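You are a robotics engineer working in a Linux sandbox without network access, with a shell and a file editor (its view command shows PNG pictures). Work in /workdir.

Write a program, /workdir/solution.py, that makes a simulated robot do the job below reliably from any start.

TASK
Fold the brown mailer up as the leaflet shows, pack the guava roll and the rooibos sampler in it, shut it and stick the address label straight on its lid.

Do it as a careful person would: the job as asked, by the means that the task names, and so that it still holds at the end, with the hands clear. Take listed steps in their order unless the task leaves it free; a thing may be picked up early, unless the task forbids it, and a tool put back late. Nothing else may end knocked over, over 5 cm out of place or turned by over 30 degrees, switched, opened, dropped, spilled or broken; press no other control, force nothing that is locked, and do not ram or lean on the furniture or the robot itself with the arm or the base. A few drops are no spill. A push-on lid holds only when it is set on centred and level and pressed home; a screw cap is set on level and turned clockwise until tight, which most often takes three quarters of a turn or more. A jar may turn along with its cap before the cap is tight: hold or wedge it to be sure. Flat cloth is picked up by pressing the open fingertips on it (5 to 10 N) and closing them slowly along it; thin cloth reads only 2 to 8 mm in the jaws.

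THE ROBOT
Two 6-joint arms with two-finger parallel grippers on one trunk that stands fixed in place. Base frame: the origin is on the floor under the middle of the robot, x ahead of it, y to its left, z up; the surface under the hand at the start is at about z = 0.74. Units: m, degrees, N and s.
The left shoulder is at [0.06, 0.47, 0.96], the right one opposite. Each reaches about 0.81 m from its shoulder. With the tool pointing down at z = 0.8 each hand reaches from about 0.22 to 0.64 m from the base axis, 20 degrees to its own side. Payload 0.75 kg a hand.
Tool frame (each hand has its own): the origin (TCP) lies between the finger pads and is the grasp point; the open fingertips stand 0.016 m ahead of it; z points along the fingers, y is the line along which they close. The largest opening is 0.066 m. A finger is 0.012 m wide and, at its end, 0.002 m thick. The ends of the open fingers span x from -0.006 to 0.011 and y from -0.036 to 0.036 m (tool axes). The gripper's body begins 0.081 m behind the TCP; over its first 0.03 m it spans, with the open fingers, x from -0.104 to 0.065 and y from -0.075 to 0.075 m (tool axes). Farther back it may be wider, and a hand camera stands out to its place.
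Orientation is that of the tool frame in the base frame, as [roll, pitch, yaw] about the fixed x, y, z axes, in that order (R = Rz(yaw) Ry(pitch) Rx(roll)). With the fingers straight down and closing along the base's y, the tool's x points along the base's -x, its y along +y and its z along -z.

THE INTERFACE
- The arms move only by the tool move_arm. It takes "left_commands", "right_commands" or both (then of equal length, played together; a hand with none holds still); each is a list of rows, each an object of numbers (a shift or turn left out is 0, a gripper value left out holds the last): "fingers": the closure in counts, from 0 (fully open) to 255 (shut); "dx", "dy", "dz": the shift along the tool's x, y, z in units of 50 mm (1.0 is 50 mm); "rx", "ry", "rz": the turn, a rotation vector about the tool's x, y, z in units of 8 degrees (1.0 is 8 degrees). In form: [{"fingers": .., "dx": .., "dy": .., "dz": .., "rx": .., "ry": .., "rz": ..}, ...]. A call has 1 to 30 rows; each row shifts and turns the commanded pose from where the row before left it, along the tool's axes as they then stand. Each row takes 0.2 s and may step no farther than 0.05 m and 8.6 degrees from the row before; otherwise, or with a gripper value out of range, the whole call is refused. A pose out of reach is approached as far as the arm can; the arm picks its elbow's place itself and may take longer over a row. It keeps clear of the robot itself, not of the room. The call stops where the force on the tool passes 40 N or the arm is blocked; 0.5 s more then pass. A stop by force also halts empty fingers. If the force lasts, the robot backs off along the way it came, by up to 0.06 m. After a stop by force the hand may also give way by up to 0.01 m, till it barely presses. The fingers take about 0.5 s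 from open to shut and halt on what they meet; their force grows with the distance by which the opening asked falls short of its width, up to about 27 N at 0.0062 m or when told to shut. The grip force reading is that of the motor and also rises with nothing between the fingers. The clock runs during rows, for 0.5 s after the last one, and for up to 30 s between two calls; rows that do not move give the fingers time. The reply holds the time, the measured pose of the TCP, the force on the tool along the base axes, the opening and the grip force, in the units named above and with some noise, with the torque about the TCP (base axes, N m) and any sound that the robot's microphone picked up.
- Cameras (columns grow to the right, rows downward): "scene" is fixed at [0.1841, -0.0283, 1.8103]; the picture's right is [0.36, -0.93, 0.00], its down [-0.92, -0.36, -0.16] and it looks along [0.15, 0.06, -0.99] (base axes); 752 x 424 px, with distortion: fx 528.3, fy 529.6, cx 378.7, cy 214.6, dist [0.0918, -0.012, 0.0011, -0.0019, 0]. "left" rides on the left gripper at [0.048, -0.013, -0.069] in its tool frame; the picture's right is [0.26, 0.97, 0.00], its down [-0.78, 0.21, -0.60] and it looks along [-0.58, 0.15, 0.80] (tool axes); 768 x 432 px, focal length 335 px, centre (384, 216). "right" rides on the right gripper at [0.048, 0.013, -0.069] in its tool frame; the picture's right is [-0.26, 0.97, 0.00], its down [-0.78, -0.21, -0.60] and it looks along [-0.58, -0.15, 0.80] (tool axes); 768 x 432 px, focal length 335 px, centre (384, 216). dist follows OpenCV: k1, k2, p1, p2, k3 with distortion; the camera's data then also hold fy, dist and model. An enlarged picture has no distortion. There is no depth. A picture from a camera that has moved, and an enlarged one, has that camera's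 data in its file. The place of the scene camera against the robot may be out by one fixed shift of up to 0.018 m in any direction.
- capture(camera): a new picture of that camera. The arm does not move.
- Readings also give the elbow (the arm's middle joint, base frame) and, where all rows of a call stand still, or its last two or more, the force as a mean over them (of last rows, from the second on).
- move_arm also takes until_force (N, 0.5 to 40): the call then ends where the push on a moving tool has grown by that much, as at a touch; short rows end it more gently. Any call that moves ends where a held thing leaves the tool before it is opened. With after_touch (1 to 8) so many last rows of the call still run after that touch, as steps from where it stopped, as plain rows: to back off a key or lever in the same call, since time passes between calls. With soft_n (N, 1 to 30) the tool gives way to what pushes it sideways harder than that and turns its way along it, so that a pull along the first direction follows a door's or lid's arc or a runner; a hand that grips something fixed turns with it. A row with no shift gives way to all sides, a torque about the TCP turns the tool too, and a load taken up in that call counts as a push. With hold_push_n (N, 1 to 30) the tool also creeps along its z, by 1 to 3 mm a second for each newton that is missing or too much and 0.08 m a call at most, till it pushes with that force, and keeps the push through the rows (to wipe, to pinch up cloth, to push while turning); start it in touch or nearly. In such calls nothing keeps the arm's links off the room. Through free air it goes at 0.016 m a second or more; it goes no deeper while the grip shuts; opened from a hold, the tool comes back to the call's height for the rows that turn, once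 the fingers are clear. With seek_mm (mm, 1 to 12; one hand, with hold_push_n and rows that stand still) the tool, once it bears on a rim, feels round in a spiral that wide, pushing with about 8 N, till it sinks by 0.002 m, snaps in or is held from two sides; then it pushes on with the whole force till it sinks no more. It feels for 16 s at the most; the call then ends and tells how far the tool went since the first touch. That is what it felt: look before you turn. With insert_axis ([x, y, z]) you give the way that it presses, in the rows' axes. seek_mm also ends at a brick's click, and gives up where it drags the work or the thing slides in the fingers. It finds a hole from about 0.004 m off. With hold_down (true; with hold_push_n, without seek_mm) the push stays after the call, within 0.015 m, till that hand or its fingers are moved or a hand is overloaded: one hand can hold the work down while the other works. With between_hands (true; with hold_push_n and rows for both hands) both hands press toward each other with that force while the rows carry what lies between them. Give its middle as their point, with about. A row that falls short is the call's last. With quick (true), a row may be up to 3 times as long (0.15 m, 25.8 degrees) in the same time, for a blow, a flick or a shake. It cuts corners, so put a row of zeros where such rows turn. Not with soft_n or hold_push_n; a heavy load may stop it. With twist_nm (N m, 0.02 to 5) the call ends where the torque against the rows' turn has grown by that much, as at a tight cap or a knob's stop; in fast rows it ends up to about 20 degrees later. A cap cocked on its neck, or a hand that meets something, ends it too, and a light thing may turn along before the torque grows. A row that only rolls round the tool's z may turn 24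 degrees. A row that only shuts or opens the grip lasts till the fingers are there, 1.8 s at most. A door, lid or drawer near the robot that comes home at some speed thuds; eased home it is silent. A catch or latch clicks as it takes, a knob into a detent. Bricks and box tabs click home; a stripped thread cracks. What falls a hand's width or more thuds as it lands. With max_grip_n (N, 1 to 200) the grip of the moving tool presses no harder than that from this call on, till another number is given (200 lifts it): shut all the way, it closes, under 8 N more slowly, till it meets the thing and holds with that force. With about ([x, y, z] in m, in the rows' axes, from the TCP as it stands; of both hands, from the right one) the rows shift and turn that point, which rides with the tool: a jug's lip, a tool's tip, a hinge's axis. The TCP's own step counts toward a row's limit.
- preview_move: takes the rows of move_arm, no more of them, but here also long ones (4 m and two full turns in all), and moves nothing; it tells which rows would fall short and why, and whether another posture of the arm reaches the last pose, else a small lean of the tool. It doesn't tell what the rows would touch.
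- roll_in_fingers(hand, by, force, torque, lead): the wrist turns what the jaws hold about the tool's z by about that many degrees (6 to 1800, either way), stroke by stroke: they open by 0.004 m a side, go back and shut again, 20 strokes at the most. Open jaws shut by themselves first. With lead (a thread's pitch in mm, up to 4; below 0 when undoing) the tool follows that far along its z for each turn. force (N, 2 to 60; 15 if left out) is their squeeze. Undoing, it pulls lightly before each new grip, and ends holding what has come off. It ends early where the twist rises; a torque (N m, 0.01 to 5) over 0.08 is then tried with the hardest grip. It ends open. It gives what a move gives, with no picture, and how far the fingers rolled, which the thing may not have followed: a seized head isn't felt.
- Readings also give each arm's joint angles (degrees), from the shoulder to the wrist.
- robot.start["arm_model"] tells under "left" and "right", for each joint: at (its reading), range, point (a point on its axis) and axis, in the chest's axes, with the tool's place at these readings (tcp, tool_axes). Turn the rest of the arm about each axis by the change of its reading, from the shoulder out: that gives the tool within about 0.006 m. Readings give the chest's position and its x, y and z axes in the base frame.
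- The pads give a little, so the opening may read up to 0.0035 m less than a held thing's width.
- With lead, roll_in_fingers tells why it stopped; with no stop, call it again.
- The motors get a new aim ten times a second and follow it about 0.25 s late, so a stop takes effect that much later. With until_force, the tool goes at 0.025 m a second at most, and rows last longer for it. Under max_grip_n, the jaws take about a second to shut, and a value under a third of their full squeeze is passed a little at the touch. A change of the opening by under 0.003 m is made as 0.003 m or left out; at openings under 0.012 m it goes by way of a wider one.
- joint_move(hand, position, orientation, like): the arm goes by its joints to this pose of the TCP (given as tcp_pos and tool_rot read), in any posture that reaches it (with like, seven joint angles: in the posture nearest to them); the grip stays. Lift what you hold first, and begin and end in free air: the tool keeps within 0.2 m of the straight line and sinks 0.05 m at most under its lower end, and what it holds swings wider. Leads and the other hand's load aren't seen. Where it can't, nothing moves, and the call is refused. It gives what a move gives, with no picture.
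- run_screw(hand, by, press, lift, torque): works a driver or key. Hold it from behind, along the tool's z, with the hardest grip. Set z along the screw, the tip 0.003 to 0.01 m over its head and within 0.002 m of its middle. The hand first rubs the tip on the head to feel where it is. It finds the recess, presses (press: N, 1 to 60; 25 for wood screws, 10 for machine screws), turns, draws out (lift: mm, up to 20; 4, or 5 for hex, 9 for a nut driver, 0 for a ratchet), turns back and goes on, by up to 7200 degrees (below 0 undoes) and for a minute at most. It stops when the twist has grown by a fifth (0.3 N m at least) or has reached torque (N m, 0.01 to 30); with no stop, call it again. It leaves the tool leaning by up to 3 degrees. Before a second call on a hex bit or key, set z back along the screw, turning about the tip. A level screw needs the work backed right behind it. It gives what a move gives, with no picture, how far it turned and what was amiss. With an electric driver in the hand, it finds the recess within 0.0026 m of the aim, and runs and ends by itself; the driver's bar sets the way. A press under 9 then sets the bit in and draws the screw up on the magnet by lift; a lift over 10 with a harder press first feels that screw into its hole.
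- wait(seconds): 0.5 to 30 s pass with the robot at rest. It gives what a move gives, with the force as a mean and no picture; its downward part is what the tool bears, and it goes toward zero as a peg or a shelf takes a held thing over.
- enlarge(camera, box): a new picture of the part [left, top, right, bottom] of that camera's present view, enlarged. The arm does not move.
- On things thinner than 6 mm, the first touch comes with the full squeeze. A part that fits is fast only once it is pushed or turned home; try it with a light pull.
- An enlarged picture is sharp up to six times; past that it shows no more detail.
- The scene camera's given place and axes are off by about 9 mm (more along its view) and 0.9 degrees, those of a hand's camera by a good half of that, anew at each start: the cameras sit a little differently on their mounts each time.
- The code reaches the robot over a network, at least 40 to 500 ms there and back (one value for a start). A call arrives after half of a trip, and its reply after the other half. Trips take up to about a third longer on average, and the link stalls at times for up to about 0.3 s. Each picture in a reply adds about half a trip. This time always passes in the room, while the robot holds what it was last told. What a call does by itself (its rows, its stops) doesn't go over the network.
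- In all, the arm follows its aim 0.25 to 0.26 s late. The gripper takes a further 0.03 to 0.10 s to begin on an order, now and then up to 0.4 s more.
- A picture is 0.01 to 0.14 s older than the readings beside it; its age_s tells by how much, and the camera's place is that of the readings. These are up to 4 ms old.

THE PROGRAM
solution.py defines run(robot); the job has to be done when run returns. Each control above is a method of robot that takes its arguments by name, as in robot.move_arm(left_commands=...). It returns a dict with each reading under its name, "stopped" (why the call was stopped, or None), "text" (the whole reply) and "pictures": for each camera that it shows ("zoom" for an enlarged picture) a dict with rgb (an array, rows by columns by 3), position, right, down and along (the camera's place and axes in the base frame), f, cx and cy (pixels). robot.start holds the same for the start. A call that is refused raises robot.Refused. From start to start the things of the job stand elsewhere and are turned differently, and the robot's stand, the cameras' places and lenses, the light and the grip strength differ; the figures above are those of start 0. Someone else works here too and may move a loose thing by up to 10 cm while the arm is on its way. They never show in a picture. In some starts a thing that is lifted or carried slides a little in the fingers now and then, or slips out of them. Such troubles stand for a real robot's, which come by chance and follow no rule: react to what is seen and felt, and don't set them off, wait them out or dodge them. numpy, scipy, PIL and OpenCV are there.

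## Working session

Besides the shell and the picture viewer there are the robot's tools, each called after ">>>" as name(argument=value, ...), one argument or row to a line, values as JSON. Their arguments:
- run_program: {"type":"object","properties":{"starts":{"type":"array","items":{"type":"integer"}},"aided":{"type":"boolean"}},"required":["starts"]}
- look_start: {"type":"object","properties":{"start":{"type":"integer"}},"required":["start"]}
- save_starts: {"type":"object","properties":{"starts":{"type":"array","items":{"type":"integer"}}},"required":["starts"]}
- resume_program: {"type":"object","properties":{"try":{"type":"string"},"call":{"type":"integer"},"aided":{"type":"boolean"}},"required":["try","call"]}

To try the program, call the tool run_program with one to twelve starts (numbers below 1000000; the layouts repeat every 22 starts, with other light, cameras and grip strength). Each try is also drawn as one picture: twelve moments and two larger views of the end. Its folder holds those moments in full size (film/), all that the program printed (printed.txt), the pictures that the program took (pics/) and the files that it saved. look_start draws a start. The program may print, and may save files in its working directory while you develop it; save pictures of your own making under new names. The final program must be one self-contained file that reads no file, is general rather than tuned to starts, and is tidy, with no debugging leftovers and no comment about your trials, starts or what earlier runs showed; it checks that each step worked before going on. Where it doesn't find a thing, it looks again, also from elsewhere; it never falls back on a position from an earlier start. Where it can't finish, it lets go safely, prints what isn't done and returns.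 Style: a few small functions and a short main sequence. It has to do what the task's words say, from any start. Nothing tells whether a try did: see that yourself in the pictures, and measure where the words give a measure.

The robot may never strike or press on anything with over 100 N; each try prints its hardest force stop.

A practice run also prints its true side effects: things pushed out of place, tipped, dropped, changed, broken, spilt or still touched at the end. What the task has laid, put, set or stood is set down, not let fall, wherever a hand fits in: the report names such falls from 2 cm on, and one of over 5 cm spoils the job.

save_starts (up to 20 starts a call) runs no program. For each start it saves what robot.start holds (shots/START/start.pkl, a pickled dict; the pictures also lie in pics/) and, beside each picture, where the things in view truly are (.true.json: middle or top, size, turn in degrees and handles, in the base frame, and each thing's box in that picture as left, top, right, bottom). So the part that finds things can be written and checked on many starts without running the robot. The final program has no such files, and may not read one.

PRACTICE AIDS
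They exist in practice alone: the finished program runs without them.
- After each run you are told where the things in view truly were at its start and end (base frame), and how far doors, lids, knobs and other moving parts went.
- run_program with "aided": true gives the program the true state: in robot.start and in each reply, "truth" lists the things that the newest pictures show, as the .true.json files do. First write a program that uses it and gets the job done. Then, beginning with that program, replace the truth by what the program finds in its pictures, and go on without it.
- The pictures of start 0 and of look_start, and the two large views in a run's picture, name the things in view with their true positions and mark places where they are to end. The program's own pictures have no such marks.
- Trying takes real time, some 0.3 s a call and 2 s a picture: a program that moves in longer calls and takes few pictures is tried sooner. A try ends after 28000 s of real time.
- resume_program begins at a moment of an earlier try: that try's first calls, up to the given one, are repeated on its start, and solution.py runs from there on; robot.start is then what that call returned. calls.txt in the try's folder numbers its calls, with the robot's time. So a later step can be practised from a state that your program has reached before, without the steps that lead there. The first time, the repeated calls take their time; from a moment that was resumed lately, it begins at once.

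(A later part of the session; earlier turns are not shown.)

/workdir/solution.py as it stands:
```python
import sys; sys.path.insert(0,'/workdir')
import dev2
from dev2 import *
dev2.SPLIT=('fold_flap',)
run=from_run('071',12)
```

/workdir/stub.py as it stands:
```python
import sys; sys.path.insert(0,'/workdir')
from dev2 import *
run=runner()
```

```bash
cd /workdir && cat src/z_main.py src/i_label.py && cat dev2.py
```

```text
# ---------------------------------------------------------------- the job

def make_room(b):
    """Finds the loose things, and pushes a pack aside where it lies in the way of the folding."""
    b.find(LABEL)
    for thing in (GUAVA, ROOIBOS):
        rim = thing.rim(b.find(thing))
        free = [aside for aside in range(0, 300, 5)
                if all(clearance(rim + aside * Y, flat_pose(x, y, -90), room) > 3
                       for x, y, _, room in (FLAT_STAGE, SIDE_STAGE[LEFT]))]
        if free and free[0] > 0:
            shove_pack(b, thing, (free[0] + 15) * Y)


STEPS = [
    ("find the mailer", Bench.survey, FIRST_SURVEY),
    ("find the other things and make room", make_room),
    ("lay the mailer square", square_up),
    ("measure the mailer", Bench.survey, SECOND_SURVEY),
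    ("raise the back wall", raise_back_wall),
    ("raise the front wall", raise_front_wall),
    ("fold the left side", fold_side, LEFT),
    ("make room on the right", shift, SIDE_STAGE[RIGHT]),
    ("fold the right side", fold_side, RIGHT),
    ("set the tray between the hands", shift, PACKING_STAGE),
    ("pack the guava roll", pack, GUAVA, 40, 9, 3, 19),
    ("pack the rooibos sampler", pack, ROOIBOS, 46, 16, 20, 23),
    ("fold the flap and the wings", fold_lid_edges),
    ("shut the lid", shut_lid),
    ("stick the label on", stick_label),
]


def attempt(b, what, step, *details):
    """Tries a step up to four times, with the hands drawn clear after each failure."""
    for _ in range(4):
        try:
            step(b, *details)
            return True
        except (Trouble, b.robot.Refused) as trouble:
            print(f"Trying to {what}: {trouble}")
        for side in SIDES:
            with suppress(Trouble, b.robot.Refused):
                b.let_go(side)
    return False


def run(robot):
    bench = Bench(robot)
    for done, step in enumerate(STEPS):
        if not attempt(bench, *step):
            print("Not done:", "; ".join(what for what, *_ in STEPS[done:]))
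            return
    print("The mailer is folded, packed, shut and labelled.")
# ---------------------------------------------------------------- the label

LABEL = Thing("address label", RIGHT, [(white_looks, block(60, 82, 75, 75.2)),
                                       (dark_looks, placed(pose(42 * Y), block(120, 118, 0, 75)))], range(-48, 49, 6))
DABBING = inward(LEFT, -10, 35)
LAID_LABEL = Thing("address label", LEFT, [(pale_looks, block(60, 82, 60.5, 60.7))], range(-32, 33, 4))


def label_plane(v, height, pitch=26):
    return pose((0, v, height), spin(-X * pitch))


def label_grip(v, height, gap, pitch=72, off=(0, 0, 0)):
    """Fingers pitched down toward the label's front end, the nearer one's tip at v; off is the label's slip in them."""
    fingers = tip_at((0, 0, 0), tool_axes(Y, X), gap, -Z)
    return label_plane(v, height, pitch) @ inverse(flat_pose(*off)) @ fingers, gap


def hanging_label(at, droop):
    """A label that is held by its front end, as strips each of which droops a little more."""
    strips = []
    for _ in range(4):
        strips += placed(at @ pose(-10.25 * Y), block(60, 20.5, 0, 0.2))
        at = at @ pose(R=spin(-X * droop)) @ pose(20.5 * Y)
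    return strips


def peel_label(b):
    """Turns up the end of the label that overhangs its feeder, pinches it and peels the label off."""
    at = b.find(LABEL)
    lacking = BODY_FRONT + 45 - carry(at, -41 * Y)[0]
    if lacking > 8:
        b.shove(RIGHT, carry(at, (-46, -17, 58)), at[:3, 1] * min(lacking + 12, 48), 0)
        at = b.find(LABEL)
    b.fly({RIGHT: moved(pose(40 * X), label_grip(-45, 135, OPEN))}, at)
    if not b.spot(LABEL, at, (30, 30)):
        raise Trouble("the label has been moved")
    at = b.places[LABEL]
    b.go({RIGHT: [label_grip(-48, 95, 60), label_grip(-48, 75, 60)]}, at, stride=10, rest=1)
    b.settle(RIGHT)
    pinch = [(-48, 63, 60), (-36, 63, 60), (-31, 75, 50), (-27, 83, 30), (-26, 85, 0)]
    b.go({RIGHT: [label_grip(*numbers) for numbers in pinch]}, at, stride=3, rest=2)
    b.go({RIGHT: [label_grip(-18, 112, 0), label_grip(5, 160, 0)]}, at, stride=5)


def label_on_lid(b):
    """The label's pose in the mailer's frame."""
    if not b.spot(LAID_LABEL, b.box, (42, 30), b.scene_view(b.box, 260, 200), least=0.35):
        raise Trouble("the label is not on the lid")
    return inverse(b.box) @ b.places[LAID_LABEL]


def label_slip(b):
    """Holds the label over the lid and sees how it sits in the fingers: its shift and its turn."""
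    b.go({RIGHT: label_grip(-20, 135, 0, 26)}, stride=15, rest=1)
    b.settle(RIGHT)
    b.fly({LEFT: stance(LEFT, 110, 25, 190, 0, 0, 0)})
    b.go({RIGHT: label_grip(-20, 125, 0, 26)}, stride=5, rest=2)
    views = [b.hand_view(LEFT), b.scene_view(b.box, 260, 200)]
    held = b.where(RIGHT) @ inverse(label_grip(0, 0, 0, 0)[0])
    x, _, seen = fit(views, pale_looks, lambda x: hanging_label(held @ flat_pose(*x[:3]), 5 + x[3]), (8, 8, 8, 4), 3)
    if seen < 0.5:
        raise Trouble("the fingers do not have the label")
    return x[:3]


def dab(b, places):
    """Presses the label onto the lid at these places along it, and stays on the last."""
    for v in places:
        b.go({LEFT: [pose(10 * Z) @ inverse(b.box) @ b.arms[LEFT].goal, tip_at((0, v, 70), DABBING)]}, stride=15)
        b.go({LEFT: tip_at((0, v, 60), DABBING)}, stride=3, push=-5 * Z)


def stick_label(b):
    b.look()
    if LAID_LABEL not in b.places:
        peel_label(b)
        off = label_slip(b)
        b.go({RIGHT: [label_grip(v, height, 0, 26, off) for v, height in ((-16, 92), (-19, 78), (-21, 66))]}, stride=3)
        label_on_lid(b)
        b.fly({LEFT: (tip_at((-40, 30, 110), DABBING), 0)})
        dab(b, (34, 23, 12))
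        b.go({RIGHT: label_grip(-21, 66, 16, 26, off)}, rest=1)
        b.guide({RIGHT: [label_grip(-45, 70, 16, 26, off), label_grip(-62, 85, 16, 26, off)]}, stride=3)
        b.lift(RIGHT, 70)
        b.stand_by(RIGHT)
        b.look()
    dab(b, (2, -8, -18, -27, -36))
    b.let_go(LEFT)
    b.look()
    if abs(yaw_of(label_on_lid(b))) > 6:
        raise Trouble("the label is askew")
"""live harness for the integrated program: traces against truth (never used for control), checkpoints"""
import sys,pickle,os,traceback,time,types
sys.path.insert(0,'/workdir')
import build
TEXT=build.text(); open('sol.py','w').write(TEXT); sol=types.ModuleType('sol'); sys.modules['sol']=sol; exec(compile(TEXT,'sol.py','exec'),sol.__dict__)
from sol import *
np.set_printoptions(suppress=True,linewidth=200,precision=1)
SHORT={'right':'R','left':'L','front':'f','back':'b','outer':'o','inner':'i','wall':'W','ear':'E','top':'T','lid':'Lid','wing':'G','tuck':'Tuck','flap':''}
def nm(k): return k if isinstance(k,str) else k[0]+''.join(('L' if x<0 else 'R') if i==0 and k[0]!='wall' else ('f' if x<0 else 'b') for i,x in enumerate(k[1:]))
def I(v): return '('+','.join(f'{x:.0f}' for x in v)+')'
PREVIEW=True
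class Proxy:
    def __init__(s,robot): s._r=robot; s.n=0; s.start=robot.start; s.Refused=robot.Refused; s.truth={}; s.note(robot.start); s.extra=''
    def note(s,r):
        s.seen=[t['name'] for t in r.get('truth',[])]
        for t in r.get('truth',[]): s.truth[t['name']]=dict(t,n=s.n)
    def __getattr__(s,k):
        f=getattr(s._r,k)
        def g(**kw):
            s.n+=1; r=f(**kw)
            if k!='preview_move': s.note(r)
            if k=='move_arm': s.extra+=''.join(' >>'+l[:90] for l in r['text'].split('\n') if not l.startswith(('time','left','right','chest','stop')))+(f" STOP {r['stopped']}" if r['stopped'] else '')
            return r
        return g
def true_box(P):
    tr=P.truth; m=tr['brown mailer']; c=np.array(m['centre'][:2]); zs=[]
    for k,v in {' left outer wall':(-93.3,0),' right outer wall':(93.3,0),' front wall':(0,-56.6),' back wall':(0,56.6)}.items():
        t=tr.get('brown mailer'+k)
        if t and 'pivot' in t and t['n']>=P.n-3: zs.append(((np.array(t['pivot'][:2])-c)@[1,1j])*np.conj(complex(*v)))
    yaw=np.degrees(np.angle(sum(zs))) if zs else m['yaw']
    return flat_pose(*c*1000,yaw if abs(wrap(yaw-m['yaw']))<.8 else m['yaw'])
def site():
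    fs=[f for f in traceback.extract_stack() if f.filename=='sol.py' and f.name not in('go','fly','move','swing','attempt','lift','play','jaws','wait')]
    return '>'.join(f'{f.name[:9]}:{f.lineno}' for f in fs[-1:])
class Dev(Bench):
    def log(s,*a):
        with open('trace.txt','a') as f: print(s.robot.n,*a,file=f)
    def true_angles(s,age=0):
        o={}
        for k,t in s.robot.truth.items():
            if t['n']<s.robot.n-age or 'now' not in t or not k.startswith('brown'): continue
            w=k.split(); o[''.join(SHORT[x] for x in w[2:]).replace('LidG','G')]=round(t['now'])
        return o
    def say(s,sides):
        o=[]; B=inverse(s.box)
        for k in sides: o.append(f"{'LR'[k>0]}{I(carry(B@s.where(k),TIP))}e{I(carry(B@s.where(k),TIP)-carry(B@s.arms[k].goal,TIP))}F{I(B[:3,:3]@s.read(k,'wrist_force'))}g{s.opening(k):.1f}")
        if 'brown mailer' in s.robot.seen:
            m=s.robot.truth['brown mailer']; o.append('B'+I([*carry(B,np.array(m['centre'])*1000-TABLE),wrap(m['yaw']-yaw_of(s.box))])+(f"t{m['tilt']}" if m['tilt'] else ''))
        a={k:v for k,v in s.true_angles().items() if abs(v-s.last.get(k,0))>=3}; s.last.update(a)
        s.log(site(),*o,*[f'{k}={v}' for k,v in sorted(a.items())],s.robot.extra); s.robot.extra=''
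    def play(s,rows,**k):
        if PREVIEW:
            r=s.robot.preview_move(**{s.arms[x].name+'_commands':rows[x][:30] for x in rows})
            if 'click' in r['text']: s.clicks+=1; s.robot.extra+=' (preview heard click)'
            if 'every row is in reach' not in r: s.robot.extra+=' SHORT '+r['text'][:300].replace('\n',' / ')
        try: Bench.play(s,rows,**k)
        finally: s.say(rows); s.played=s.robot.n
    def move(s,*a,**k):
        try: Bench.move(s,*a,**k)
        finally: save(s,f'/{s.robot.n}')
    def wait(s,t): Bench.wait(s,t); s.say(())
    def keep(s,kind,views,**k):
        os.makedirs('looks',exist_ok=True)
        pickle.dump(dict(kind=kind,site=site(),views=[(cv2.imencode('.jpg',(v.rgb*v.gain).clip(0,255)[...,::-1].round().astype(np.uint8),[1,97,cv2.IMWRITE_JPEG_SAMPLING_FACTOR,cv2.IMWRITE_JPEG_SAMPLING_FACTOR_444])[1],v.pose,v.focal,v.centre) for v in views],truth=s.robot.truth,n=s.robot.n,hands={k:(s.where(k),s.opening(k)) for k in SIDES},**k),open(f'looks/{s.robot.n:04}.pkl','wb'))
    def hand_view(s,side): v=Bench.hand_view(s,side); s.recent=s.recent[-2:]+[v]; return v
    def scene_view(s,*a): v=Bench.scene_view(s,*a); s.recent=s.recent[-2:]+[v]; return v
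    def look(s,*a,**k):
        before=s.box,dict(s.angles); t=time.process_time(); r=None
        try: r=Bench.look(s,*a,**k)
        finally:
            T=true_box(s.robot) if s.robot.truth else before[0]; s.keep('look',s.recent,before=before,after=(s.box,dict(s.angles)),args=a,true=T)
            s.log(site(),'LOOK',nudge_of(inverse(T)@s.box)[[0,1,5]],r and round(r,2),*[f'{nm(n)}={v:.0f}' for n,v in s.angles.items() if n[0] not in('ear','top')],'|',*[f'{k}={v}' for k,v in sorted(s.true_angles(3).items()) if abs(v)>2])
        save(s,f'/{s.robot.n}'); return r
    def spot(s,thing,around,span,*more,**kw):
        r=Bench.spot(s,thing,around,span,*more,**kw); t=s.robot.truth.get(thing.name); s.keep('spot',[s.recent[-1],*more],thing=thing.name,around=around,span=span,at=s.places.get(thing) if r else None)
        s.log(site(),'SPOT',thing.name[:5],r,*([I([*s.places[thing][:2,3],yaw_of(s.places[thing])])] if r else []),*(['true',I([*np.array(t['centre'])*1000-TABLE,t['yaw'],t['tilt']])] if t else [])); return r
    def calibrate(s,shots):
        try: Bench.calibrate(s,shots)
        finally: s.keep('cal',[v for _,v,_ in shots],q=[(k,q) for k,_,q in shots],box=s.box)
        s.log('CAL',*(nudge_of(inverse(true_box(s.robot))@s.box)[[0,1,5]].round(1) if s.robot.truth else []),*[a.joint_errors[0] for a in s.arms.values()],MIS[-1])
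MIS=[]; _adjust=sol.adjust
def adjust_(*a): r=_adjust(*a); MIS.append(r[1]); return r
sol.adjust=adjust_
THINGS={t.name:t for t in(GUAVA,ROOIBOS,LABEL)}
def save(b,k):
    os.makedirs('ck',exist_ok=True)
    d={x:y for x,y in b.__dict__.items() if x not in('robot','reply','recent','scene','cameras')}; d['gains']={k:v.gain for k,v in b.cameras.items()}; d['places']={t.name:p for t,p in b.places.items()}
    pickle.dump((d,b.robot.n,b.robot.truth,{x:y for x,y in b.reply.items() if x not in('pictures','truth')},(b.scene.pose,b.scene.focal,b.scene.centre)),open(f'ck{k}.pkl','wb'))
def load(robot,path):
    d,n,tr,rp,sc=pickle.load(open(path,'rb')); b=Dev.__new__(Dev); b.__dict__.update(d); b.robot=Proxy(robot); b.robot.n=n; b.robot.truth=tr; b.reply=robot.start if 'left_joint angles' in robot.start else rp; b.places={THINGS[k]:p for k,p in b.places.items()}
    b.scene=View.__new__(View); b.scene.pose,b.scene.focal,b.scene.centre=sc; b.scene.rgb=np.zeros((424,752,3))
    b.cameras={k:b.scene if k=='scene' else View.__new__(View) for k in('scene','left','right')}
    for k,v in b.cameras.items(): v.gain=d.get('gains',{}).get(k,np.ones(3,np.float32))
    return b
def runner(last=99,resume=None,only=None,then=None):
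    def run(robot):
        if resume: b=load(robot,f'/workdir/runs/{resume[0]}/ck{resume[1]}.pkl')
        else: b=Dev(Proxy(robot)); b.last={}
        b.recent=[]; sol.print=lambda *a:(print(b.robot.n,*a),b.log('!!',*a))
        if only: only(b)
        if only and then is None: return
        for k,step in enumerate(sol.STEPS):
            if k<(then if then is not None else resume[1] if resume else 0): continue
            save(b,k); b.log(f'## {k} {step[0]} t={b.reply["time"]:.0f} box',I([*b.box[:2,3],yaw_of(b.box)]))
            if k>last: return
            if not attempt(b,*step): print('FAILED',k,step[0]); return
        print('DONE')
    return run
def here(): return int(os.getcwd().split('start')[-1].split('_')[0])
def from_run(run,k,**kw): return runner(resume=(f'{run}_start{here()}',k),**kw)
SPLIT=()
def _go(s,ways,frame=None,**k):
    if sys._getframe(1).f_code.co_name in SPLIT and all(isinstance(w,list) for w in ways.values()):
        for ends in zip(*ways.values()): Bench.go(s,dict(zip(ways,ends)),frame,**k)
    else: Bench.go(s,ways,frame,**k)
Dev.go=_go
def once():
    global attempt
    def attempt(b,what,step,*d):
        try: step(b,*d); return True
        except Trouble as t: sol.print(f'Trying to {what}: {t}')

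_slip=sol.label_slip
def slip_(b):
    x=None
    try: x=_slip(b); return x
    finally:
        b.keep('slip',b.recent[-2:],box=b.box,x=x); t=b.robot.truth.get('address label')
        b.log('SLIP',x,*(['true',I([*carry(inverse(b.box),np.array(t['centre'])*1000-TABLE),wrap(t['yaw']-yaw_of(b.box)),t['tilt']])] if t else []))
sol.label_slip=slip_
```

```bash
cd /workdir && cp stub.py solution.py && cat src/f_bench.py
```

```text
# ---------------------------------------------------------------- the bench

def inward(side, azimuth, tilt):
    """Level jaws leaning in from one side of the mailer; a positive azimuth points toward its back."""
    return level_jaws(90 + side * (90 - azimuth), tilt)


def stance(side, u, v, w, azimuth, tilt, roll):
    return tip_at((side * u, v, w), inward(side, azimuth, tilt) @ spin(Z * side * roll))


AHEAD = flat_pose(330, 0, -90)
PARKED = (500, -60, 270, 70, 0, 0)
STANDBY = (255, -20, 160, 10, 10, 0)
LOOKOUTS = [(400, -90, 270, 55, 0, 0), (480, 20, 250, 0, 0, 0), (300, -60, 230, 100, 0, 0), (200, -20, 230, 30, 0, 0)]
FIRST_SURVEY = [(150, 40, 190, 0, 0, 0), (30, -40, 120, 0, 15, -90), (30, 60, 110, 2, 35, 90),
                (110, 80, 175, 0, 72, 180), (170, -10, 100, 20, 10, 0)]
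SECOND_SURVEY = [(170, 120, 110, -15, 20, 0), (90, 130, 130, 0, 0, 68), (110, 120, 170, 0, 68, 170),
                 (50, 10, 140, 60, 35, 180), (60, 30, 90, 10, 10, -80), (200, 40, 70, 5, 25, 0)]


def clearance(points, at, room):
    """How far the points stay out of some rectangles (u, u, v, v) round a mailer at that pose."""
    u, v, _ = carry(inverse(at), points).T
    return min(np.max([u0 - u, u - u1, v0 - v, v - v1], 0).min() for u0, u1, v0, v1 in room)


class Thing:
    """A loose thing: the hand on whose side it lies, its parts (looks, solids) and the turns it may have."""

    def __init__(self, name, side, parts, turns):
        self.name, self.side, self.parts, self.turns = name, side, parts, turns

    def rim(self, at):
        """Points round its footprint."""
        T, outline, _ = self.parts[-1][1][0]
        points = np.linspace(outline, np.roll(outline, 1, 0), 8).reshape(-1, 2)
        return carry(at @ T, np.c_[points, np.zeros(len(points))])


class Bench(Rig):
    """The arms and what is known of the things before them. Poses are in the mailer's frame unless one is given."""

    def __init__(self, robot):
        super().__init__(robot)
        self.cameras = {name: View(picture, np.ones(3, np.float32)) for name, picture in robot.start["pictures"].items()}
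        self.scene = self.cameras["scene"]
        for side, arm in self.arms.items():
            arm.mount = arm.told_mount = inverse(self.read_pose(side)) @ self.cameras[arm.name].pose
        self.box = AHEAD
        self.angles = {}
        self.places = {}
        self.sightings, self.blanks = [], []

    def go(self, ways, frame=None, **options):
        ways = {side: way if isinstance(way, list) else [way] for side, way in ways.items()}
        self.move({side: [self.in_world(end, frame) for end in way] for side, way in ways.items()}, **options)

    def guide(self, ways, **options):
        """Like go, for jaws that are astride something which may lose touch with them."""
        for ends in zip(*ways.values()):
            for _ in range(3):
                with suppress(Slip):
                    self.go(dict(zip(ways, ends)), **options)
                    break

    def fly(self, ends, frame=None):
        self.swing({side: self.in_world(end, frame) for side, end in ends.items()})

    def in_world(self, end, frame):
        return moved(self.box if frame is None else frame, end)

    def press(self, side, point, R, force, gap=0):
        """Sets the fingertips gently on a point and leaves them pressing there; returns the push that this takes."""
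        at, push = tip_at(point + Z, R), 0 * Z
        self.go({side: [(pose(11 * Z - 35 * R[:, 2]) @ at, gap), pose(8 * Z) @ at]})
        self.settle(side, 3)
        self.go({side: at}, stride=3)
        for _ in range(5):
            lacking = force - self.read(side, "wrist_force")[2]
            if abs(lacking) < 3 and push.any():
                break
            push = push - Z * min(lacking, 12)
            self.go({side: at}, push=push)
        return push

    def rub_up(self, side, before, beyond, rising, inward):
        """Slides a finger pad along the table into a flap's edge and, pushing on, lifts that edge by friction."""
        self.go({side: pose(10 * Z) @ before}, rest=1)
        self.settle(side)
        self.go({side: pose(-2 * Z) @ before}, stride=4)
        self.go({side: pose(-2 * Z) @ beyond}, stride=6)
        off = carry(inverse(self.box) @ self.where(side), TIP) - carry(rising[0], TIP)
        self.go({side: [pose(off * (X + Y)) @ T for T in rising[1:]]}, stride=5, push=8 * self.box[:3, :3] @ inward)

    def lift(self, side, height):
        self.move({side: [pose(Z * height) @ self.arms[side].goal]})

    def expect_grip(self, side, least, most, what):
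        if not least < self.opening(side) < most:
            raise Trouble(f"the fingers do not have {what}")

    def stand_by(self, *sides):
        self.fly({side: (stance(side, *STANDBY), OPEN) for side in sides}, flat_pose(*self.box[:2, 3], -90))

    def let_go(self, side):
        """Eases off, frees whatever the hand holds and draws it back along its fingers."""
        arm = self.arms[side]
        self.move({side: [arm.goal]})
        if arm.gap < self.opening(side) - 1:
            self.jaws(side, min(OPEN, self.opening(side) + 25), max_grip_n=200)
        if carry(arm.goal, TIP)[2] < 150:
            self.move({side: [arm.goal @ pose(-75 * Z)]}, stride=15)
        self.stand_by(side)

    def hand_view(self, side):
        arm = self.arms[side]
        view = View(self.robot.capture(camera=arm.name)["pictures"][arm.name], self.cameras[arm.name].gain)
        view.pose = self.where(side) @ arm.mount
        return view

    def scene_view(self, at, length, width):
        """The scene camera's picture of so much of the table round `at`."""
        corners = self.scene.project(carry(at, vec(length, width, 200) / 2 * list(product((-1, 1), (-1, 1), (0, 1)))))
        size = vec(*self.scene.rgb.shape[1::-1])
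        low = np.clip(corners.min(0), 0, size - 60)
        box = [int(edge) for edge in (*low, *np.clip(corners.max(0), low + 60, size))]
        view = View(self.robot.enlarge(camera="scene", box=box)["pictures"]["zoom"], self.scene.gain)
        view.pose = self.scene.pose
        return view

    def spot_blank(self):
        view = self.scene_view(AHEAD @ pose(95 * Y), 720, 560)
        balance([view])
        at = search([view], [(card_looks, BLANK)], AHEAD, (150, 250), range(-70, 71, 4), 10)
        at, seen = refine([view], card_looks, BLANK, at)
        if seen < 0.15:
            raise Trouble("the mailer is not to be seen")
        return view, at

    def survey(self, stances):
        """Calibrates arms and cameras on the flat blank, by looking at it from several sides."""
        self.fly({side: (stance(side, *PARKED), OPEN) for side in SIDES}, AHEAD)
        _, self.box = self.spot_blank()
        shots = []
        for side in SIDES:
            for numbers in stances:
                self.fly({side: stance(side, *numbers)}, pose(Y * self.box[1, 3] / 3) @ AHEAD)
                shots.append((side, self.hand_view(side), self.arms[side].solve(self.read_pose(side))))
            balance([view for s, view, _ in shots if s == side])
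            self.fly({side: stance(side, *PARKED)}, AHEAD)
        view, at = self.spot_blank()
        if apart(at, self.box) > 5:
            raise Trouble("the mailer has been moved")
        self.calibrate(shots)
        self.scene.pose = self.box @ sight_camera([view], card_looks, BLANK, at, (15, 0.8))[0]

    def calibrate(self, shots):
        self.blanks.append(self.box)
        for rough in (True, False):
            fresh = []
            for side, view, q in shots:
                view.pose, near = self.arms[side].true_pose(q) @ self.arms[side].mount, self.blanks[-1]
                if rough and not self.sightings:
                    near = search([view], [(card_looks, BLANK)], near, (70, 70), range(-9, 10, 3), 7)
                sighting = sight_blank(view, near, reaches=(14, 10, 6, 4, 2) if rough else (5, 3, 2, 1.5))
                fresh.append((side, q, len(self.blanks) - 1, *sighting))
            self.blanks, misfits = adjust(self.arms, self.sightings + fresh, self.blanks)
            for side, arm in self.arms.items():
                arm.tip_rays = sight_fingers([view for s, view, _ in shots if s == side], arm.mount)
                arm.goal = self.where(side)
        if np.percentile(misfits, 85) > 5:
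            raise Trouble("the cameras do not agree on the mailer")
        self.sightings += fresh
        self.box = self.blanks[-1]

    def look(self, states=()):
        """Updates the mailer's pose and the angles of its creases; states are ways in which some of them may stand."""
        views = [self.hand_view(side) for side in SIDES] + [self.scene_view(self.box @ pose(50 * Y), 560, 460)]
        fits = []
        for span, turns in ((24, range(-6, 7, 3)), (140, range(-40, 41, 4))):
            near = search(views, [(card_looks, mailer_solids(self.angles))], self.box, (span, span), turns, 6)
            fits.append(fit_mailer(views, near, self.angles, states))
            box, angles, seen = max(fits, key=lambda found: found[2])
            if seen > 0.8:
                break
        if seen < 0.55:
            raise Trouble("the mailer is not to be made out")
        self.box, self.angles = box, angles
        return seen

    def spot(self, thing, around, span, *more_views, least=0.45):
        """Tells whether the thing is seen within span of that pose, and notes its place if so."""
        views = [self.hand_view(thing.side), *more_views]
        at, seen = refine(views, *thing.parts[0], search(views, thing.parts, around, span, thing.turns, 6))
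        if seen > least:
            self.places[thing] = at
        return seen > least

    def find(self, thing):
        """Looks for a thing all over its hand's side of the table, from one place after another."""
        half = AHEAD @ pose((thing.side * 260, 80, 0))
        for numbers in LOOKOUTS:
            self.fly({thing.side: (stance(thing.side, *numbers), OPEN)}, AHEAD)
            if self.spot(thing, half, (230, 350), self.scene_view(half, 760, 540)):
                return self.places[thing]
        raise Trouble(f"the {thing.name} is not to be seen")

    def clear_place(self, x, least, most, room):
        """A place for the mailer, at x and a y between the limits, where nothing lies in the room that it needs."""
        rims = np.vstack([thing.rim(at) for thing, at in self.places.items()])

        def merit(y):
            return min(clearance(rims, flat_pose(x, y, -90), room), 20) - abs(y - (least + most) / 2) / 20

        return flat_pose(x, max(range(least, most + 1, 5), key=merit), -90)

    def shove(self, side, point, way, lean):
        """Pushes with shut fingers at a point (in the world) by the vector `way`, the hand leaning ahead of them."""
        ahead, across = unit(way), np.cross(Z, way)
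        R = tool_axes(-Z * cos(lean) - ahead * sin(lean), across * (across @ (self.arms[side].shoulder - point)))
        behind, after = (tip_at(point - ahead * gap, R) for gap in (10 + lean / 3, 5 + lean / 5))
        self.swing({side: (pose(110 * Z) @ behind, 0)})
        self.move({side: [pose(20 * Z) @ behind]}, stride=15, rest=1)
        self.settle(side)
        self.move({side: [behind, pose(way) @ after]}, stride=4, rest=1)
        self.move({side: [pose(way - 10 * ahead) @ after, pose(way - 10 * ahead + 110 * Z) @ after]})
```

>>> run_program(
  starts=[236,237,238,240,241,242,243,244,245,246,247,248],
  aided=true,
)

```text
start 236: the program ran to its end; ended at 978 s after 844 calls; force stops 0; side effects: parcel label is still touched; picture: runs/077_start236/film.png
truly, at the start (base frame, m): brown mailer middle [0.317, -0.005, 0.741], turned -89.0 degrees; guava roll middle [0.37, 0.349, 0.748], turned 83.0 degrees; brown mailer inside top [0.321, -0.005, 0.743], turned -89.0 degrees; rooibos sampler middle [0.518, 0.34, 0.749], turned 93.0 degrees; address label middle [0.507, -0.332, 0.815], turned -92.0 degrees; brown mailer right outer wall middle [0.32, -0.128, 0.741], turned to -0.0 degrees (shut 90.0, open 0.0); brown mailer right back ear middle [0.405, -0.118, 0.741], turned to 0.0 degrees (shut 90.0, open 0.0); brown mailer back wall middle [0.404, -0.003, 0.741], turned to -0.0 degrees (shut 90.0, open 0.0); brown mailer right wall top middle [0.321, -0.161, 0.741], turned to 0.0 degrees (shut 90.0, open 0.0); brown mailer right front ear middle [0.236, -0.122, 0.741], turned to -0.0 degrees (shut 90.0, open 0.0); brown mailer right inner wall middle [0.322, -0.193, 0.741], turned to 0.0 degrees (shut 90.0, open 0.0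); brown mailer front wall middle [0.232, -0.007, 0.741], turned to 0.0 degrees (shut 90.0, open 0.0); brown mailer right lid wing middle [0.491, -0.104, 0.741], turned to 0.0 degrees (shut 90.0, open 0.0); brown mailer lid middle [0.488, -0.001, 0.741], turned to -0.0 degrees (shut 90.0, open 0.0); brown mailer left outer wall middle [0.314, 0.118, 0.741], turned to -0.0 degrees (shut 90.0, open 0.0); brown mailer left back ear middle [0.399, 0.112, 0.741], turned to 0.0 degrees (shut 90.0, open 0.0)
truly, at the end (base frame, m): brown mailer middle [0.401, 0.019, 0.741], turned -88.0 degrees; address label middle [0.351, -0.219, 0.884], turned -97.0 degrees; brown mailer left wall top middle [0.397, 0.109, 0.801], turned to 84.3 degrees (shut 90.0, open 0.0); brown mailer right wall top middle [0.405, -0.071, 0.801], turned to 90.1 degrees (shut 90.0, open 0.0); brown mailer left outer wall middle [0.397, 0.113, 0.771], turned to 89.6 degrees (shut 90.0, open 0.0); brown mailer right outer wall middle [0.405, -0.074, 0.771], turned to 89.5 degrees (shut 90.0, open 0.0); brown mailer left inner wall middle [0.397, 0.106, 0.772], turned to 95.0 degrees (shut 90.0, open 0.0); brown mailer left lid wing middle [0.398, 0.096, 0.777], turned to 103.2 degrees (shut 90.0, open 0.0); brown mailer right inner wall middle [0.404, -0.067, 0.771], turned to 89.2 degrees (shut 90.0, open 0.0); brown mailer right lid wing middle [0.404, -0.058, 0.777], turned to 103.2 degrees (shut 90.0, open 0.0); label feeder middle [0.549, -0.334, 0.777], turned -92.0 degrees; brown mailer lid middle [0.401, 0.019, 0.798], turned to 91.1 degrees (shut 90.0, open 0.0); brown mailer front wall middle [0.344, 0.017, 0.771], turned to 89.2 degrees (shut 90.0, open 0.0); brown mailer tuck flap middle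 [0.347, 0.017, 0.77], turned to 88.6 degrees (shut 90.0, open 0.0); brown mailer back wall middle [0.457, 0.022, 0.771], turned to 91.3 degrees (shut 90.0, open 0.0); white plug middle [0.246, 0.509, 0.746], turned -173.0 degrees
truly, parts that move: brown mailer right outer wall turns from 90 (shut) to 0 (open) degrees: -0 at the start, -0 to 90.5 on the way, 89.5 at the end; brown mailer right back ear turns from 90 (shut) to 0 (open) degrees: 0 at the start, -10.4 to 156.7 on the way, 89.5 at the end; brown mailer back wall turns from 90 (shut) to 0 (open) degrees: -0 at the start, -0 to 92.4 on the way, 91.3 at the end; brown mailer right wall top turns from 90 (shut) to 0 (open) degrees: 0 at the start, -0.2 to 99.1 on the way, 90.1 at the end; brown mailer right front ear turns from 90 (shut) to 0 (open) degrees: -0 at the start, -12.8 to 162.5 on the way, 89.5 at the end; brown mailer right inner wall turns from 90 (shut) to 0 (open) degrees: 0 at the start, 0 to 109.1 on the way, 89.2 at the end; brown mailer front wall turns from 90 (shut) to 0 (open) degrees: 0 at the start, 0 to 142.5 on the way, 89.2 at the end; brown mailer right lid wing turns from 90 (shut) to 0 (open) degrees: 0 at the start, -2.6 to 172 on the way, 103.2 at the end
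753 Trying to stick the label on: the fingers do not have the label
782 Trying to stick the label on: the address label is not to be seen
809 Trying to stick the label on: the address label is not to be seen
836 Trying to stick the label on: the address label is not to be seen
FAILED 14 stick the label on

start 237: the program ran to its end; ended at 1123 s after 897 calls; force stops 0; side effects: none; picture: runs/077_start237/film.png
truly, at the start (base frame, m): brown mailer middle [0.325, -0.055, 0.741], turned -121.0 degrees; guava roll middle [0.546, 0.156, 0.748], turned 113.0 degrees; brown mailer inside top [0.329, -0.057, 0.743], turned -121.0 degrees; rooibos sampler middle [0.429, 0.279, 0.749], turned -130.0 degrees; address label middle [0.299, -0.433, 0.815], turned -87.0 degrees; brown mailer right back ear middle [0.34, -0.197, 0.741], turned to 0.0 degrees (shut 90.0, open 0.0); brown mailer right outer wall middle [0.263, -0.16, 0.741], turned to -0.0 degrees (shut 90.0, open 0.0); brown mailer back wall middle [0.399, -0.099, 0.741], turned to -0.0 degrees (shut 90.0, open 0.0); brown mailer left front ear middle [0.311, 0.087, 0.741], turned to -0.0 degrees (shut 90.0, open 0.0); brown mailer right wall top middle [0.246, -0.189, 0.741], turned to 0.0 degrees (shut 90.0, open 0.0); brown mailer left inner wall middle [0.421, 0.107, 0.741], turned to 0.0 degrees (shut 90.0, open 0.0); brown mailer left wall top middle [0.405, 0.079, 0.741], turned to 0.0 degrees (shut 90.0, open 0.0); brown mailer right inner wall middle [0.229, -0.216, 0.741], turned to 0.0 degrees (shut 90.0, open 0.0); brown mailer left outer wall middle [0.388, 0.051, 0.741], turned to -0.0 degrees (shut 90.0, open 0.0); brown mailer right lid wing middle [0.42,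 -0.231, 0.741], turned to 0.0 degrees (shut 90.0, open 0.0); brown mailer right front ear middle [0.194, -0.11, 0.741], turned to -0.0 degrees (shut 90.0, open 0.0)
truly, at the end (base frame, m): brown mailer middle [0.409, -0.009, 0.741], turned -90.0 degrees; address label middle [0.41, -0.01, 0.8], turned -91.0 degrees; brown mailer right wall top middle [0.409, -0.099, 0.801], turned to 90.0 degrees (shut 90.0, open 0.0); brown mailer left wall top middle [0.41, 0.082, 0.801], turned to 88.8 degrees (shut 90.0, open 0.0); white plug middle [0.397, 0.38, 0.746], turned 169.0 degrees; brown mailer right outer wall middle [0.409, -0.102, 0.771], turned to 89.5 degrees (shut 90.0, open 0.0); brown mailer left outer wall middle [0.41, 0.085, 0.771], turned to 89.5 degrees (shut 90.0, open 0.0); brown mailer right inner wall middle [0.409, -0.095, 0.772], turned to 89.3 degrees (shut 90.0, open 0.0); brown mailer left front ear middle [0.378, 0.082, 0.77], turned to 89.5 degrees (shut 90.0, open 0.0); brown mailer right lid wing middle [0.409, -0.086, 0.777], turned to 103.2 degrees (shut 90.0, open 0.0); brown mailer left inner wall middle [0.41, 0.078, 0.772], turned to 90.5 degrees (shut 90.0, open 0.0); label feeder middle [0.341, -0.431, 0.777], turned -87.0 degrees; brown mailer left lid wing middle [0.41, 0.068, 0.777], turned to 103.2 degrees (shut 90.0, open 0.0); blue plug middle [0.334, 0.421, 0.746], turned 169.0 degrees; brown mailer lid middle [0.41, -0.009, 0.798], turned to 91.2 degrees (shut 90.0, open 0.0); brown mailer tuck flap middle [0.355, -0.008, 0.77], turned to 88.3 degrees (shut 90.0, open 0.0)
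truly, parts that move: brown mailer right back ear turns from 90 (shut) to 0 (open) degrees: 0 at the start, -11.8 to 155.9 on the way, 89.5 at the end; brown mailer right outer wall turns from 90 (shut) to 0 (open) degrees: -0 at the start, -0 to 90.5 on the way, 89.5 at the end; brown mailer back wall turns from 90 (shut) to 0 (open) degrees: -0 at the start, -0 to 91.7 on the way, 90.9 at the end; brown mailer left front ear turns from 90 (shut) to 0 (open) degrees: -0 at the start, -14.6 to 152.5 on the way, 89.5 at the end; brown mailer right wall top turns from 90 (shut) to 0 (open) degrees: 0 at the start, -0.2 to 99.2 on the way, 90 at the end; brown mailer left inner wall turns from 90 (shut) to 0 (open) degrees: 0 at the start, -1.6 to 102.6 on the way, 90.5 at the end; brown mailer left wall top turns from 90 (shut) to 0 (open) degrees: 0 at the start, 0 to 96.7 on the way, 88.8 at the end; brown mailer right inner wall turns from 90 (shut) to 0 (open) degrees: 0 at the start, 0 to 100.7 on the way, 89.3 at the end
DONE

start 238: the program ran to its end; ended at 1378 s after 852 calls; force stops 0; side effects: none; picture: runs/077_start238/film.png
truly, at the start (base frame, m): brown mailer middle [0.287, -0.08, 0.741], turned -113.0 degrees; guava roll middle [0.526, 0.202, 0.748], turned -165.0 degrees; brown mailer inside top [0.29, -0.081, 0.743], turned -113.0 degrees; rooibos sampler middle [0.305, 0.228, 0.749], turned -83.0 degrees; address label middle [0.358, -0.407, 0.815], turned -74.0 degrees; brown mailer left inner wall middle [0.36, 0.094, 0.741], turned to 0.0 degrees (shut 90.0, open 0.0); brown mailer left wall top middle [0.348, 0.064, 0.741], turned to 0.0 degrees (shut 90.0, open 0.0); brown mailer left outer wall middle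 [0.335, 0.034, 0.741], turned to -0.0 degrees (shut 90.0, open 0.0); brown mailer left front ear middle [0.254, 0.059, 0.741], turned to -0.0 degrees (shut 90.0, open 0.0); brown mailer left back ear middle [0.41, -0.007, 0.741], turned to 0.0 degrees (shut 90.0, open 0.0); brown mailer front wall middle [0.208, -0.046, 0.741], turned to 0.0 degrees (shut 90.0, open 0.0); brown mailer right back ear middle [0.32, -0.218, 0.741], turned to 0.0 degrees (shut 90.0, open 0.0); brown mailer right lid wing middle [0.404, -0.242, 0.741], turned to 0.0 degrees (shut 90.0, open 0.0); brown mailer left lid wing middle [0.485, -0.051, 0.741], turned to 0.0 degrees (shut 90.0, open 0.0); brown mailer back wall middle [0.366, -0.113, 0.741], turned to -0.0 degrees (shut 90.0, open 0.0); brown mailer lid middle [0.444, -0.146, 0.741], turned to -0.0 degrees (shut 90.0, open 0.0)
truly, at the end (base frame, m): brown mailer middle [0.398, 0.005, 0.741], turned -87.0 degrees; address label middle [0.4, 0.006, 0.8], turned -88.0 degrees; brown mailer left wall top middle [0.394, 0.095, 0.801], turned to 83.3 degrees (shut 90.0, open 0.0); brown mailer right wall top middle [0.403, -0.085, 0.801], turned to 88.9 degrees (shut 90.0, open 0.0); label feeder middle [0.398, -0.395, 0.777], turned -74.0 degrees; brown mailer left outer wall middle [0.393, 0.099, 0.771], turned to 89.6 degrees (shut 90.0, open 0.0); brown mailer right outer wall middle [0.403, -0.088, 0.771], turned to 89.5 degrees (shut 90.0, open 0.0); brown mailer left front ear middle [0.362, 0.093, 0.77], turned to 89.5 degrees (shut 90.0, open 0.0); brown mailer left inner wall middle [0.394, 0.091, 0.772], turned to 95.9 degrees (shut 90.0, open 0.0); brown mailer right inner wall middle [0.403, -0.081, 0.772], turned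 to 90.4 degrees (shut 90.0, open 0.0); brown mailer left lid wing middle [0.395, 0.082, 0.777], turned to 103.1 degrees (shut 90.0, open 0.0); brown mailer right lid wing middle [0.403, -0.072, 0.777], turned to 103.1 degrees (shut 90.0, open 0.0); white plug middle [0.345, 0.411, 0.746], turned 174.0 degrees; blue plug middle [0.278, 0.447, 0.746], turned 174.0 degrees; brown mailer lid middle [0.399, 0.005, 0.798], turned to 91.2 degrees (shut 90.0, open 0.0); brown mailer tuck flap middle [0.345, 0.002, 0.77], turned to 88.3 degrees (shut 90.0, open 0.0)
truly, parts that move: brown mailer left inner wall turns from 90 (shut) to 0 (open) degrees: 0 at the start, 0 to 110.5 on the way, 95.9 at the end; brown mailer left wall top turns from 90 (shut) to 0 (open) degrees: 0 at the start, 0 to 90.3 on the way, 83.3 at the end; brown mailer left outer wall turns from 90 (shut) to 0 (open) degrees: -0 at the start, -0.5 to 90.5 on the way, 89.6 at the end; brown mailer left front ear turns from 90 (shut) to 0 (open) degrees: -0 at the start, -6.7 to 152.6 on the way, 89.5 at the end; brown mailer left back ear turns from 90 (shut) to 0 (open) degrees: 0 at the start, -9.6 to 152.8 on the way, 89.5 at the end; brown mailer front wall turns from 90 (shut) to 0 (open) degrees: 0 at the start, 0 to 139.6 on the way, 89.4 at the end; brown mailer right back ear turns from 90 (shut) to 0 (open) degrees: 0 at the start, -9.6 to 157.2 on the way, 89.5 at the end; brown mailer right lid wing turns from 90 (shut) to 0 (open) degrees: 0 at the start, -2.6 to 172 on the way, 103.1 at the end
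DONE

start 240: the program ran to its end; ended at 1067 s after 883 calls; force stops 1, the hardest at 40 N; side effects: none; picture: runs/077_start240/film.png
truly, at the start (base frame, m): brown mailer middle [0.318, 0.061, 0.741], turned -79.0 degrees; guava roll middle [0.366, 0.344, 0.748], turned 62.0 degrees; brown mailer inside top [0.322, 0.061, 0.743], turned -79.0 degrees; rooibos sampler middle [0.503, 0.347, 0.749], turned -80.0 degrees; address label middle [0.356, -0.339, 0.815], turned -92.0 degrees; brown mailer right outer wall middle [0.341, -0.06, 0.741], turned to -0.0 degrees (shut 90.0, open 0.0); brown mailer right wall top middle [0.347, -0.092, 0.741], turned to 0.0 degrees (shut 90.0, open 0.0); brown mailer left back ear middle [0.379, 0.189, 0.741], turned to 0.0 degrees (shut 90.0, open 0.0); brown mailer right back ear middle [0.423, -0.036, 0.741], turned to 0.0 degrees (shut 90.0, open 0.0); brown mailer left inner wall middle [0.282, 0.245, 0.741], turned to 0.0 degrees (shut 90.0, open 0.0); brown mailer right inner wall middle [0.353, -0.124, 0.741], turned to 0.0 degrees (shut 90.0, open 0.0); brown mailer left lid wing middle [0.466, 0.195, 0.741], turned to 0.0 degrees (shut 90.0, open 0.0); brown mailer left wall top middle [0.288, 0.214, 0.741], turned to 0.0 degrees (shut 90.0, open 0.0); brown mailer right front ear middle [0.256, -0.068, 0.741], turned to -0.0 degrees (shut 90.0, open 0.0); brown mailer left outer wall middle [0.294, 0.181, 0.741], turned to -0.0 degrees (shut 90.0, open 0.0); brown mailer back wall middle [0.402, 0.077, 0.741], turned to -0.0 degrees (shut 90.0, open 0.0)
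truly, at the end (base frame, m): brown mailer middle [0.397, 0.016, 0.741], turned -91.0 degrees; address label middle [0.396, 0.014, 0.8], turned -91.0 degrees; label feeder middle [0.398, -0.34, 0.777], turned -92.0 degrees; brown mailer right wall top middle [0.395, -0.074, 0.801], turned to 89.7 degrees (shut 90.0, open 0.0); brown mailer left wall top middle [0.398, 0.106, 0.801], turned to 85.8 degrees (shut 90.0, open 0.0); brown mailer right outer wall middle [0.395, -0.077, 0.771], turned to 89.5 degrees (shut 90.0, open 0.0); brown mailer right front ear middle [0.363, -0.073, 0.77], turned to 89.5 degrees (shut 90.0, open 0.0); brown mailer left outer wall middle [0.398, 0.11, 0.771], turned to 89.5 degrees (shut 90.0, open 0.0); brown mailer right inner wall middle [0.395, -0.07, 0.772], turned to 89.6 degrees (shut 90.0, open 0.0); brown mailer right lid wing middle [0.396, -0.061, 0.777], turned to 103.2 degrees (shut 90.0, open 0.0); brown mailer left inner wall middle [0.398, 0.103, 0.772], turned to 93.5 degrees (shut 90.0, open 0.0); brown mailer left lid wing middle [0.399, 0.093, 0.777], turned to 103.2 degrees (shut 90.0, open 0.0); brown mailer lid middle [0.397, 0.016, 0.799], turned to 91.0 degrees (shut 90.0, open 0.0); brown mailer tuck flap middle [0.343, 0.017, 0.77], turned to 88.6 degrees (shut 90.0, open 0.0); brown mailer front wall middle [0.34, 0.017, 0.771], turned to 89.4 degrees (shut 90.0, open 0.0); brown mailer back wall middle [0.453, 0.015, 0.771], turned to 91.0 degrees (shut 90.0, open 0.0)
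truly, parts that move: brown mailer right outer wall turns from 90 (shut) to 0 (open) degrees: -0 at the start, -0 to 90.5 on the way, 89.5 at the end; brown mailer right wall top turns from 90 (shut) to 0 (open) degrees: 0 at the start, -0.2 to 99 on the way, 89.7 at the end; brown mailer left back ear turns from 90 (shut) to 0 (open) degrees: 0 at the start, -12.4 to 154 on the way, 89.5 at the end; brown mailer right back ear turns from 90 (shut) to 0 (open) degrees: 0 at the start, -12.4 to 157.2 on the way, 89.5 at the end; brown mailer left inner wall turns from 90 (shut) to 0 (open) degrees: 0 at the start, 0 to 111.5 on the way, 93.5 at the end; brown mailer right inner wall turns from 90 (shut) to 0 (open) degrees: 0 at the start, -1.4 to 100 on the way, 89.6 at the end; brown mailer left lid wing turns from 90 (shut) to 0 (open) degrees: 0 at the start, -5.2 to 172 on the way, 103.2 at the end; brown mailer left wall top turns from 90 (shut) to 0 (open) degrees: 0 at the start, 0 to 91.8 on the way, 85.8 at the end
617 Trying to pack the guava roll: stopped in row 4 (left hand): the force on the tool passed its limit at 40 N (the readings are from after the stop); the commanded pose is now the measured one
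DONE

start 241: the program ran to its end; ended at 1155 s after 982 calls; force stops 0; side effects: none; picture: runs/077_start241/film.png
truly, at the start (base frame, m): brown mailer middle [0.325, -0.013, 0.741], turned -91.0 degrees; guava roll middle [0.374, 0.287, 0.748], turned 177.0 degrees; brown mailer inside top [0.329, -0.013, 0.743], turned -91.0 degrees; rooibos sampler middle [0.407, 0.42, 0.749], turned 110.0 degrees; address label middle [0.282, -0.319, 0.815], turned -119.0 degrees; brown mailer front wall middle [0.239, -0.011, 0.741], turned to 0.0 degrees (shut 90.0, open 0.0); brown mailer left inner wall middle [0.329, 0.175, 0.741], turned to 0.0 degrees (shut 90.0, open 0.0); brown mailer right front ear middle [0.238, -0.126, 0.741], turned to -0.0 degrees (shut 90.0, open 0.0); brown mailer right outer wall middle [0.322, -0.136, 0.741], turned to -0.0 degrees (shut 90.0, open 0.0); brown mailer left wall top middle [0.329, 0.143, 0.741], turned to 0.0 degrees (shut 90.0, open 0.0); brown mailer right wall top middle [0.322, -0.169, 0.741], turned to 0.0 degrees (shut 90.0, open 0.0); brown mailer back wall middle [0.411, -0.015, 0.741], turned to -0.0 degrees (shut 90.0, open 0.0); brown mailer right back ear middle [0.407, -0.13, 0.741], turned to 0.0 degrees (shut 90.0, open 0.0); brown mailer left outer wall middle [0.328, 0.11, 0.741], turned to -0.0 degrees (shut 90.0, open 0.0); brown mailer right inner wall middle [0.321, -0.201, 0.741], turned to 0.0 degrees (shut 90.0, open 0.0); brown mailer left front ear middle [0.243, 0.104, 0.741], turned to -0.0 degrees (shut 90.0, open 0.0)
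truly, at the end (base frame, m): brown mailer middle [0.352, 0.05, 0.741], turned -92.0 degrees; address label middle [0.35, 0.051, 0.8], turned -92.0 degrees; label feeder middle [0.319, -0.339, 0.777], turned -119.0 degrees; brown mailer right wall top middle [0.349, -0.04, 0.801], turned to 89.9 degrees (shut 90.0, open 0.0); brown mailer left wall top middle [0.355, 0.14, 0.801], turned to 83.2 degrees (shut 90.0, open 0.0); brown mailer right outer wall middle [0.349, -0.044, 0.771], turned to 89.5 degrees (shut 90.0, open 0.0); brown mailer right inner wall middle [0.349, -0.036, 0.772], turned to 89.4 degrees (shut 90.0, open 0.0); brown mailer right front ear middle [0.317, -0.039, 0.77], turned to 89.5 degrees (shut 90.0, open 0.0); brown mailer right lid wing middle [0.35, -0.027, 0.777], turned to 103.2 degrees (shut 90.0, open 0.0); brown mailer left outer wall middle [0.355, 0.143, 0.771], turned to 89.6 degrees (shut 90.0, open 0.0); brown mailer left front ear middle [0.323, 0.141, 0.77], turned to 89.5 degrees (shut 90.0, open 0.0); brown mailer left inner wall middle [0.355, 0.136, 0.772], turned to 96.1 degrees (shut 90.0, open 0.0); brown mailer left lid wing middle [0.355, 0.127, 0.777], turned to 103.2 degrees (shut 90.0, open 0.0); brown mailer lid middle [0.352, 0.05, 0.798], turned to 91.3 degrees (shut 90.0, open 0.0); white plug middle [0.263, 0.526, 0.746], turned -177.0 degrees; brown mailer back wall middle [0.408, 0.048, 0.771], turned to 91.1 degrees (shut 90.0, open 0.0)
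truly, parts that move: brown mailer front wall turns from 90 (shut) to 0 (open) degrees: 0 at the start, 0 to 140 on the way, 89.4 at the end; brown mailer left inner wall turns from 90 (shut) to 0 (open) degrees: 0 at the start, -0.1 to 103.5 on the way, 96.1 at the end; brown mailer right front ear turns from 90 (shut) to 0 (open) degrees: -0 at the start, -7.5 to 159.7 on the way, 89.5 at the end; brown mailer right outer wall turns from 90 (shut) to 0 (open) degrees: -0 at the start, -0 to 90.5 on the way, 89.5 at the end; brown mailer left wall top turns from 90 (shut) to 0 (open) degrees: 0 at the start, -0.3 to 90.6 on the way, 83.2 at the end; brown mailer right wall top turns from 90 (shut) to 0 (open) degrees: 0 at the start, -0.5 to 99.1 on the way, 89.9 at the end; brown mailer back wall turns from 90 (shut) to 0 (open) degrees: -0 at the start, -0 to 92.4 on the way, 91.1 at the end; brown mailer right back ear turns from 90 (shut) to 0 (open) degrees: 0 at the start, -9.7 to 156.2 on the way, 89.5 at the end
762 Trying to fold the flap and the wings: the fingers do not have the wing folded against the lid
807 Trying to fold the flap and the wings: the fingers do not have the wing folded against the lid
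DONE

start 242: the program ran to its end; ended at 1102 s after 872 calls; force stops 0; side effects: none; picture: runs/077_start242/film.png
truly, at the start (base frame, m): brown mailer middle [0.295, 0.048, 0.741], turned -63.0 degrees; guava roll middle [0.387, 0.362, 0.748], turned -71.0 degrees; brown mailer inside top [0.299, 0.05, 0.743], turned -63.0 degrees; rooibos sampler middle [0.238, 0.34, 0.749], turned -42.0 degrees; address label middle [0.528, -0.259, 0.815], turned -108.0 degrees; brown mailer left lid wing middle [0.401, 0.218, 0.741], turned to 0.0 degrees (shut 90.0, open 0.0); brown mailer left back ear middle [0.319, 0.189, 0.741], turned to 0.0 degrees (shut 90.0, open 0.0); brown mailer lid middle [0.448, 0.125, 0.741], turned to -0.0 degrees (shut 90.0, open 0.0); brown mailer tuck flap middle [0.52, 0.162, 0.741], turned to -0.0 degrees (shut 90.0, open 0.0); brown mailer right front ear middle [0.272, -0.092, 0.741], turned to -0.0 degrees (shut 90.0, open 0.0); brown mailer left wall top middle [0.225, 0.187, 0.741], turned to 0.0 degrees (shut 90.0, open 0.0); brown mailer right outer wall middle [0.351, -0.061, 0.741], turned to -0.0 degrees (shut 90.0, open 0.0); brown mailer left inner wall middle [0.21, 0.216, 0.741], turned to 0.0 degrees (shut 90.0, open 0.0); brown mailer left outer wall middle [0.24, 0.158, 0.741], turned to -0.0 degrees (shut 90.0, open 0.0); brown mailer back wall middle [0.372, 0.087, 0.741], turned to -0.0 degrees (shut 90.0, open 0.0); brown mailer front wall middle [0.219, 0.01, 0.741], turned to 0.0 degrees (shut 90.0, open 0.0)
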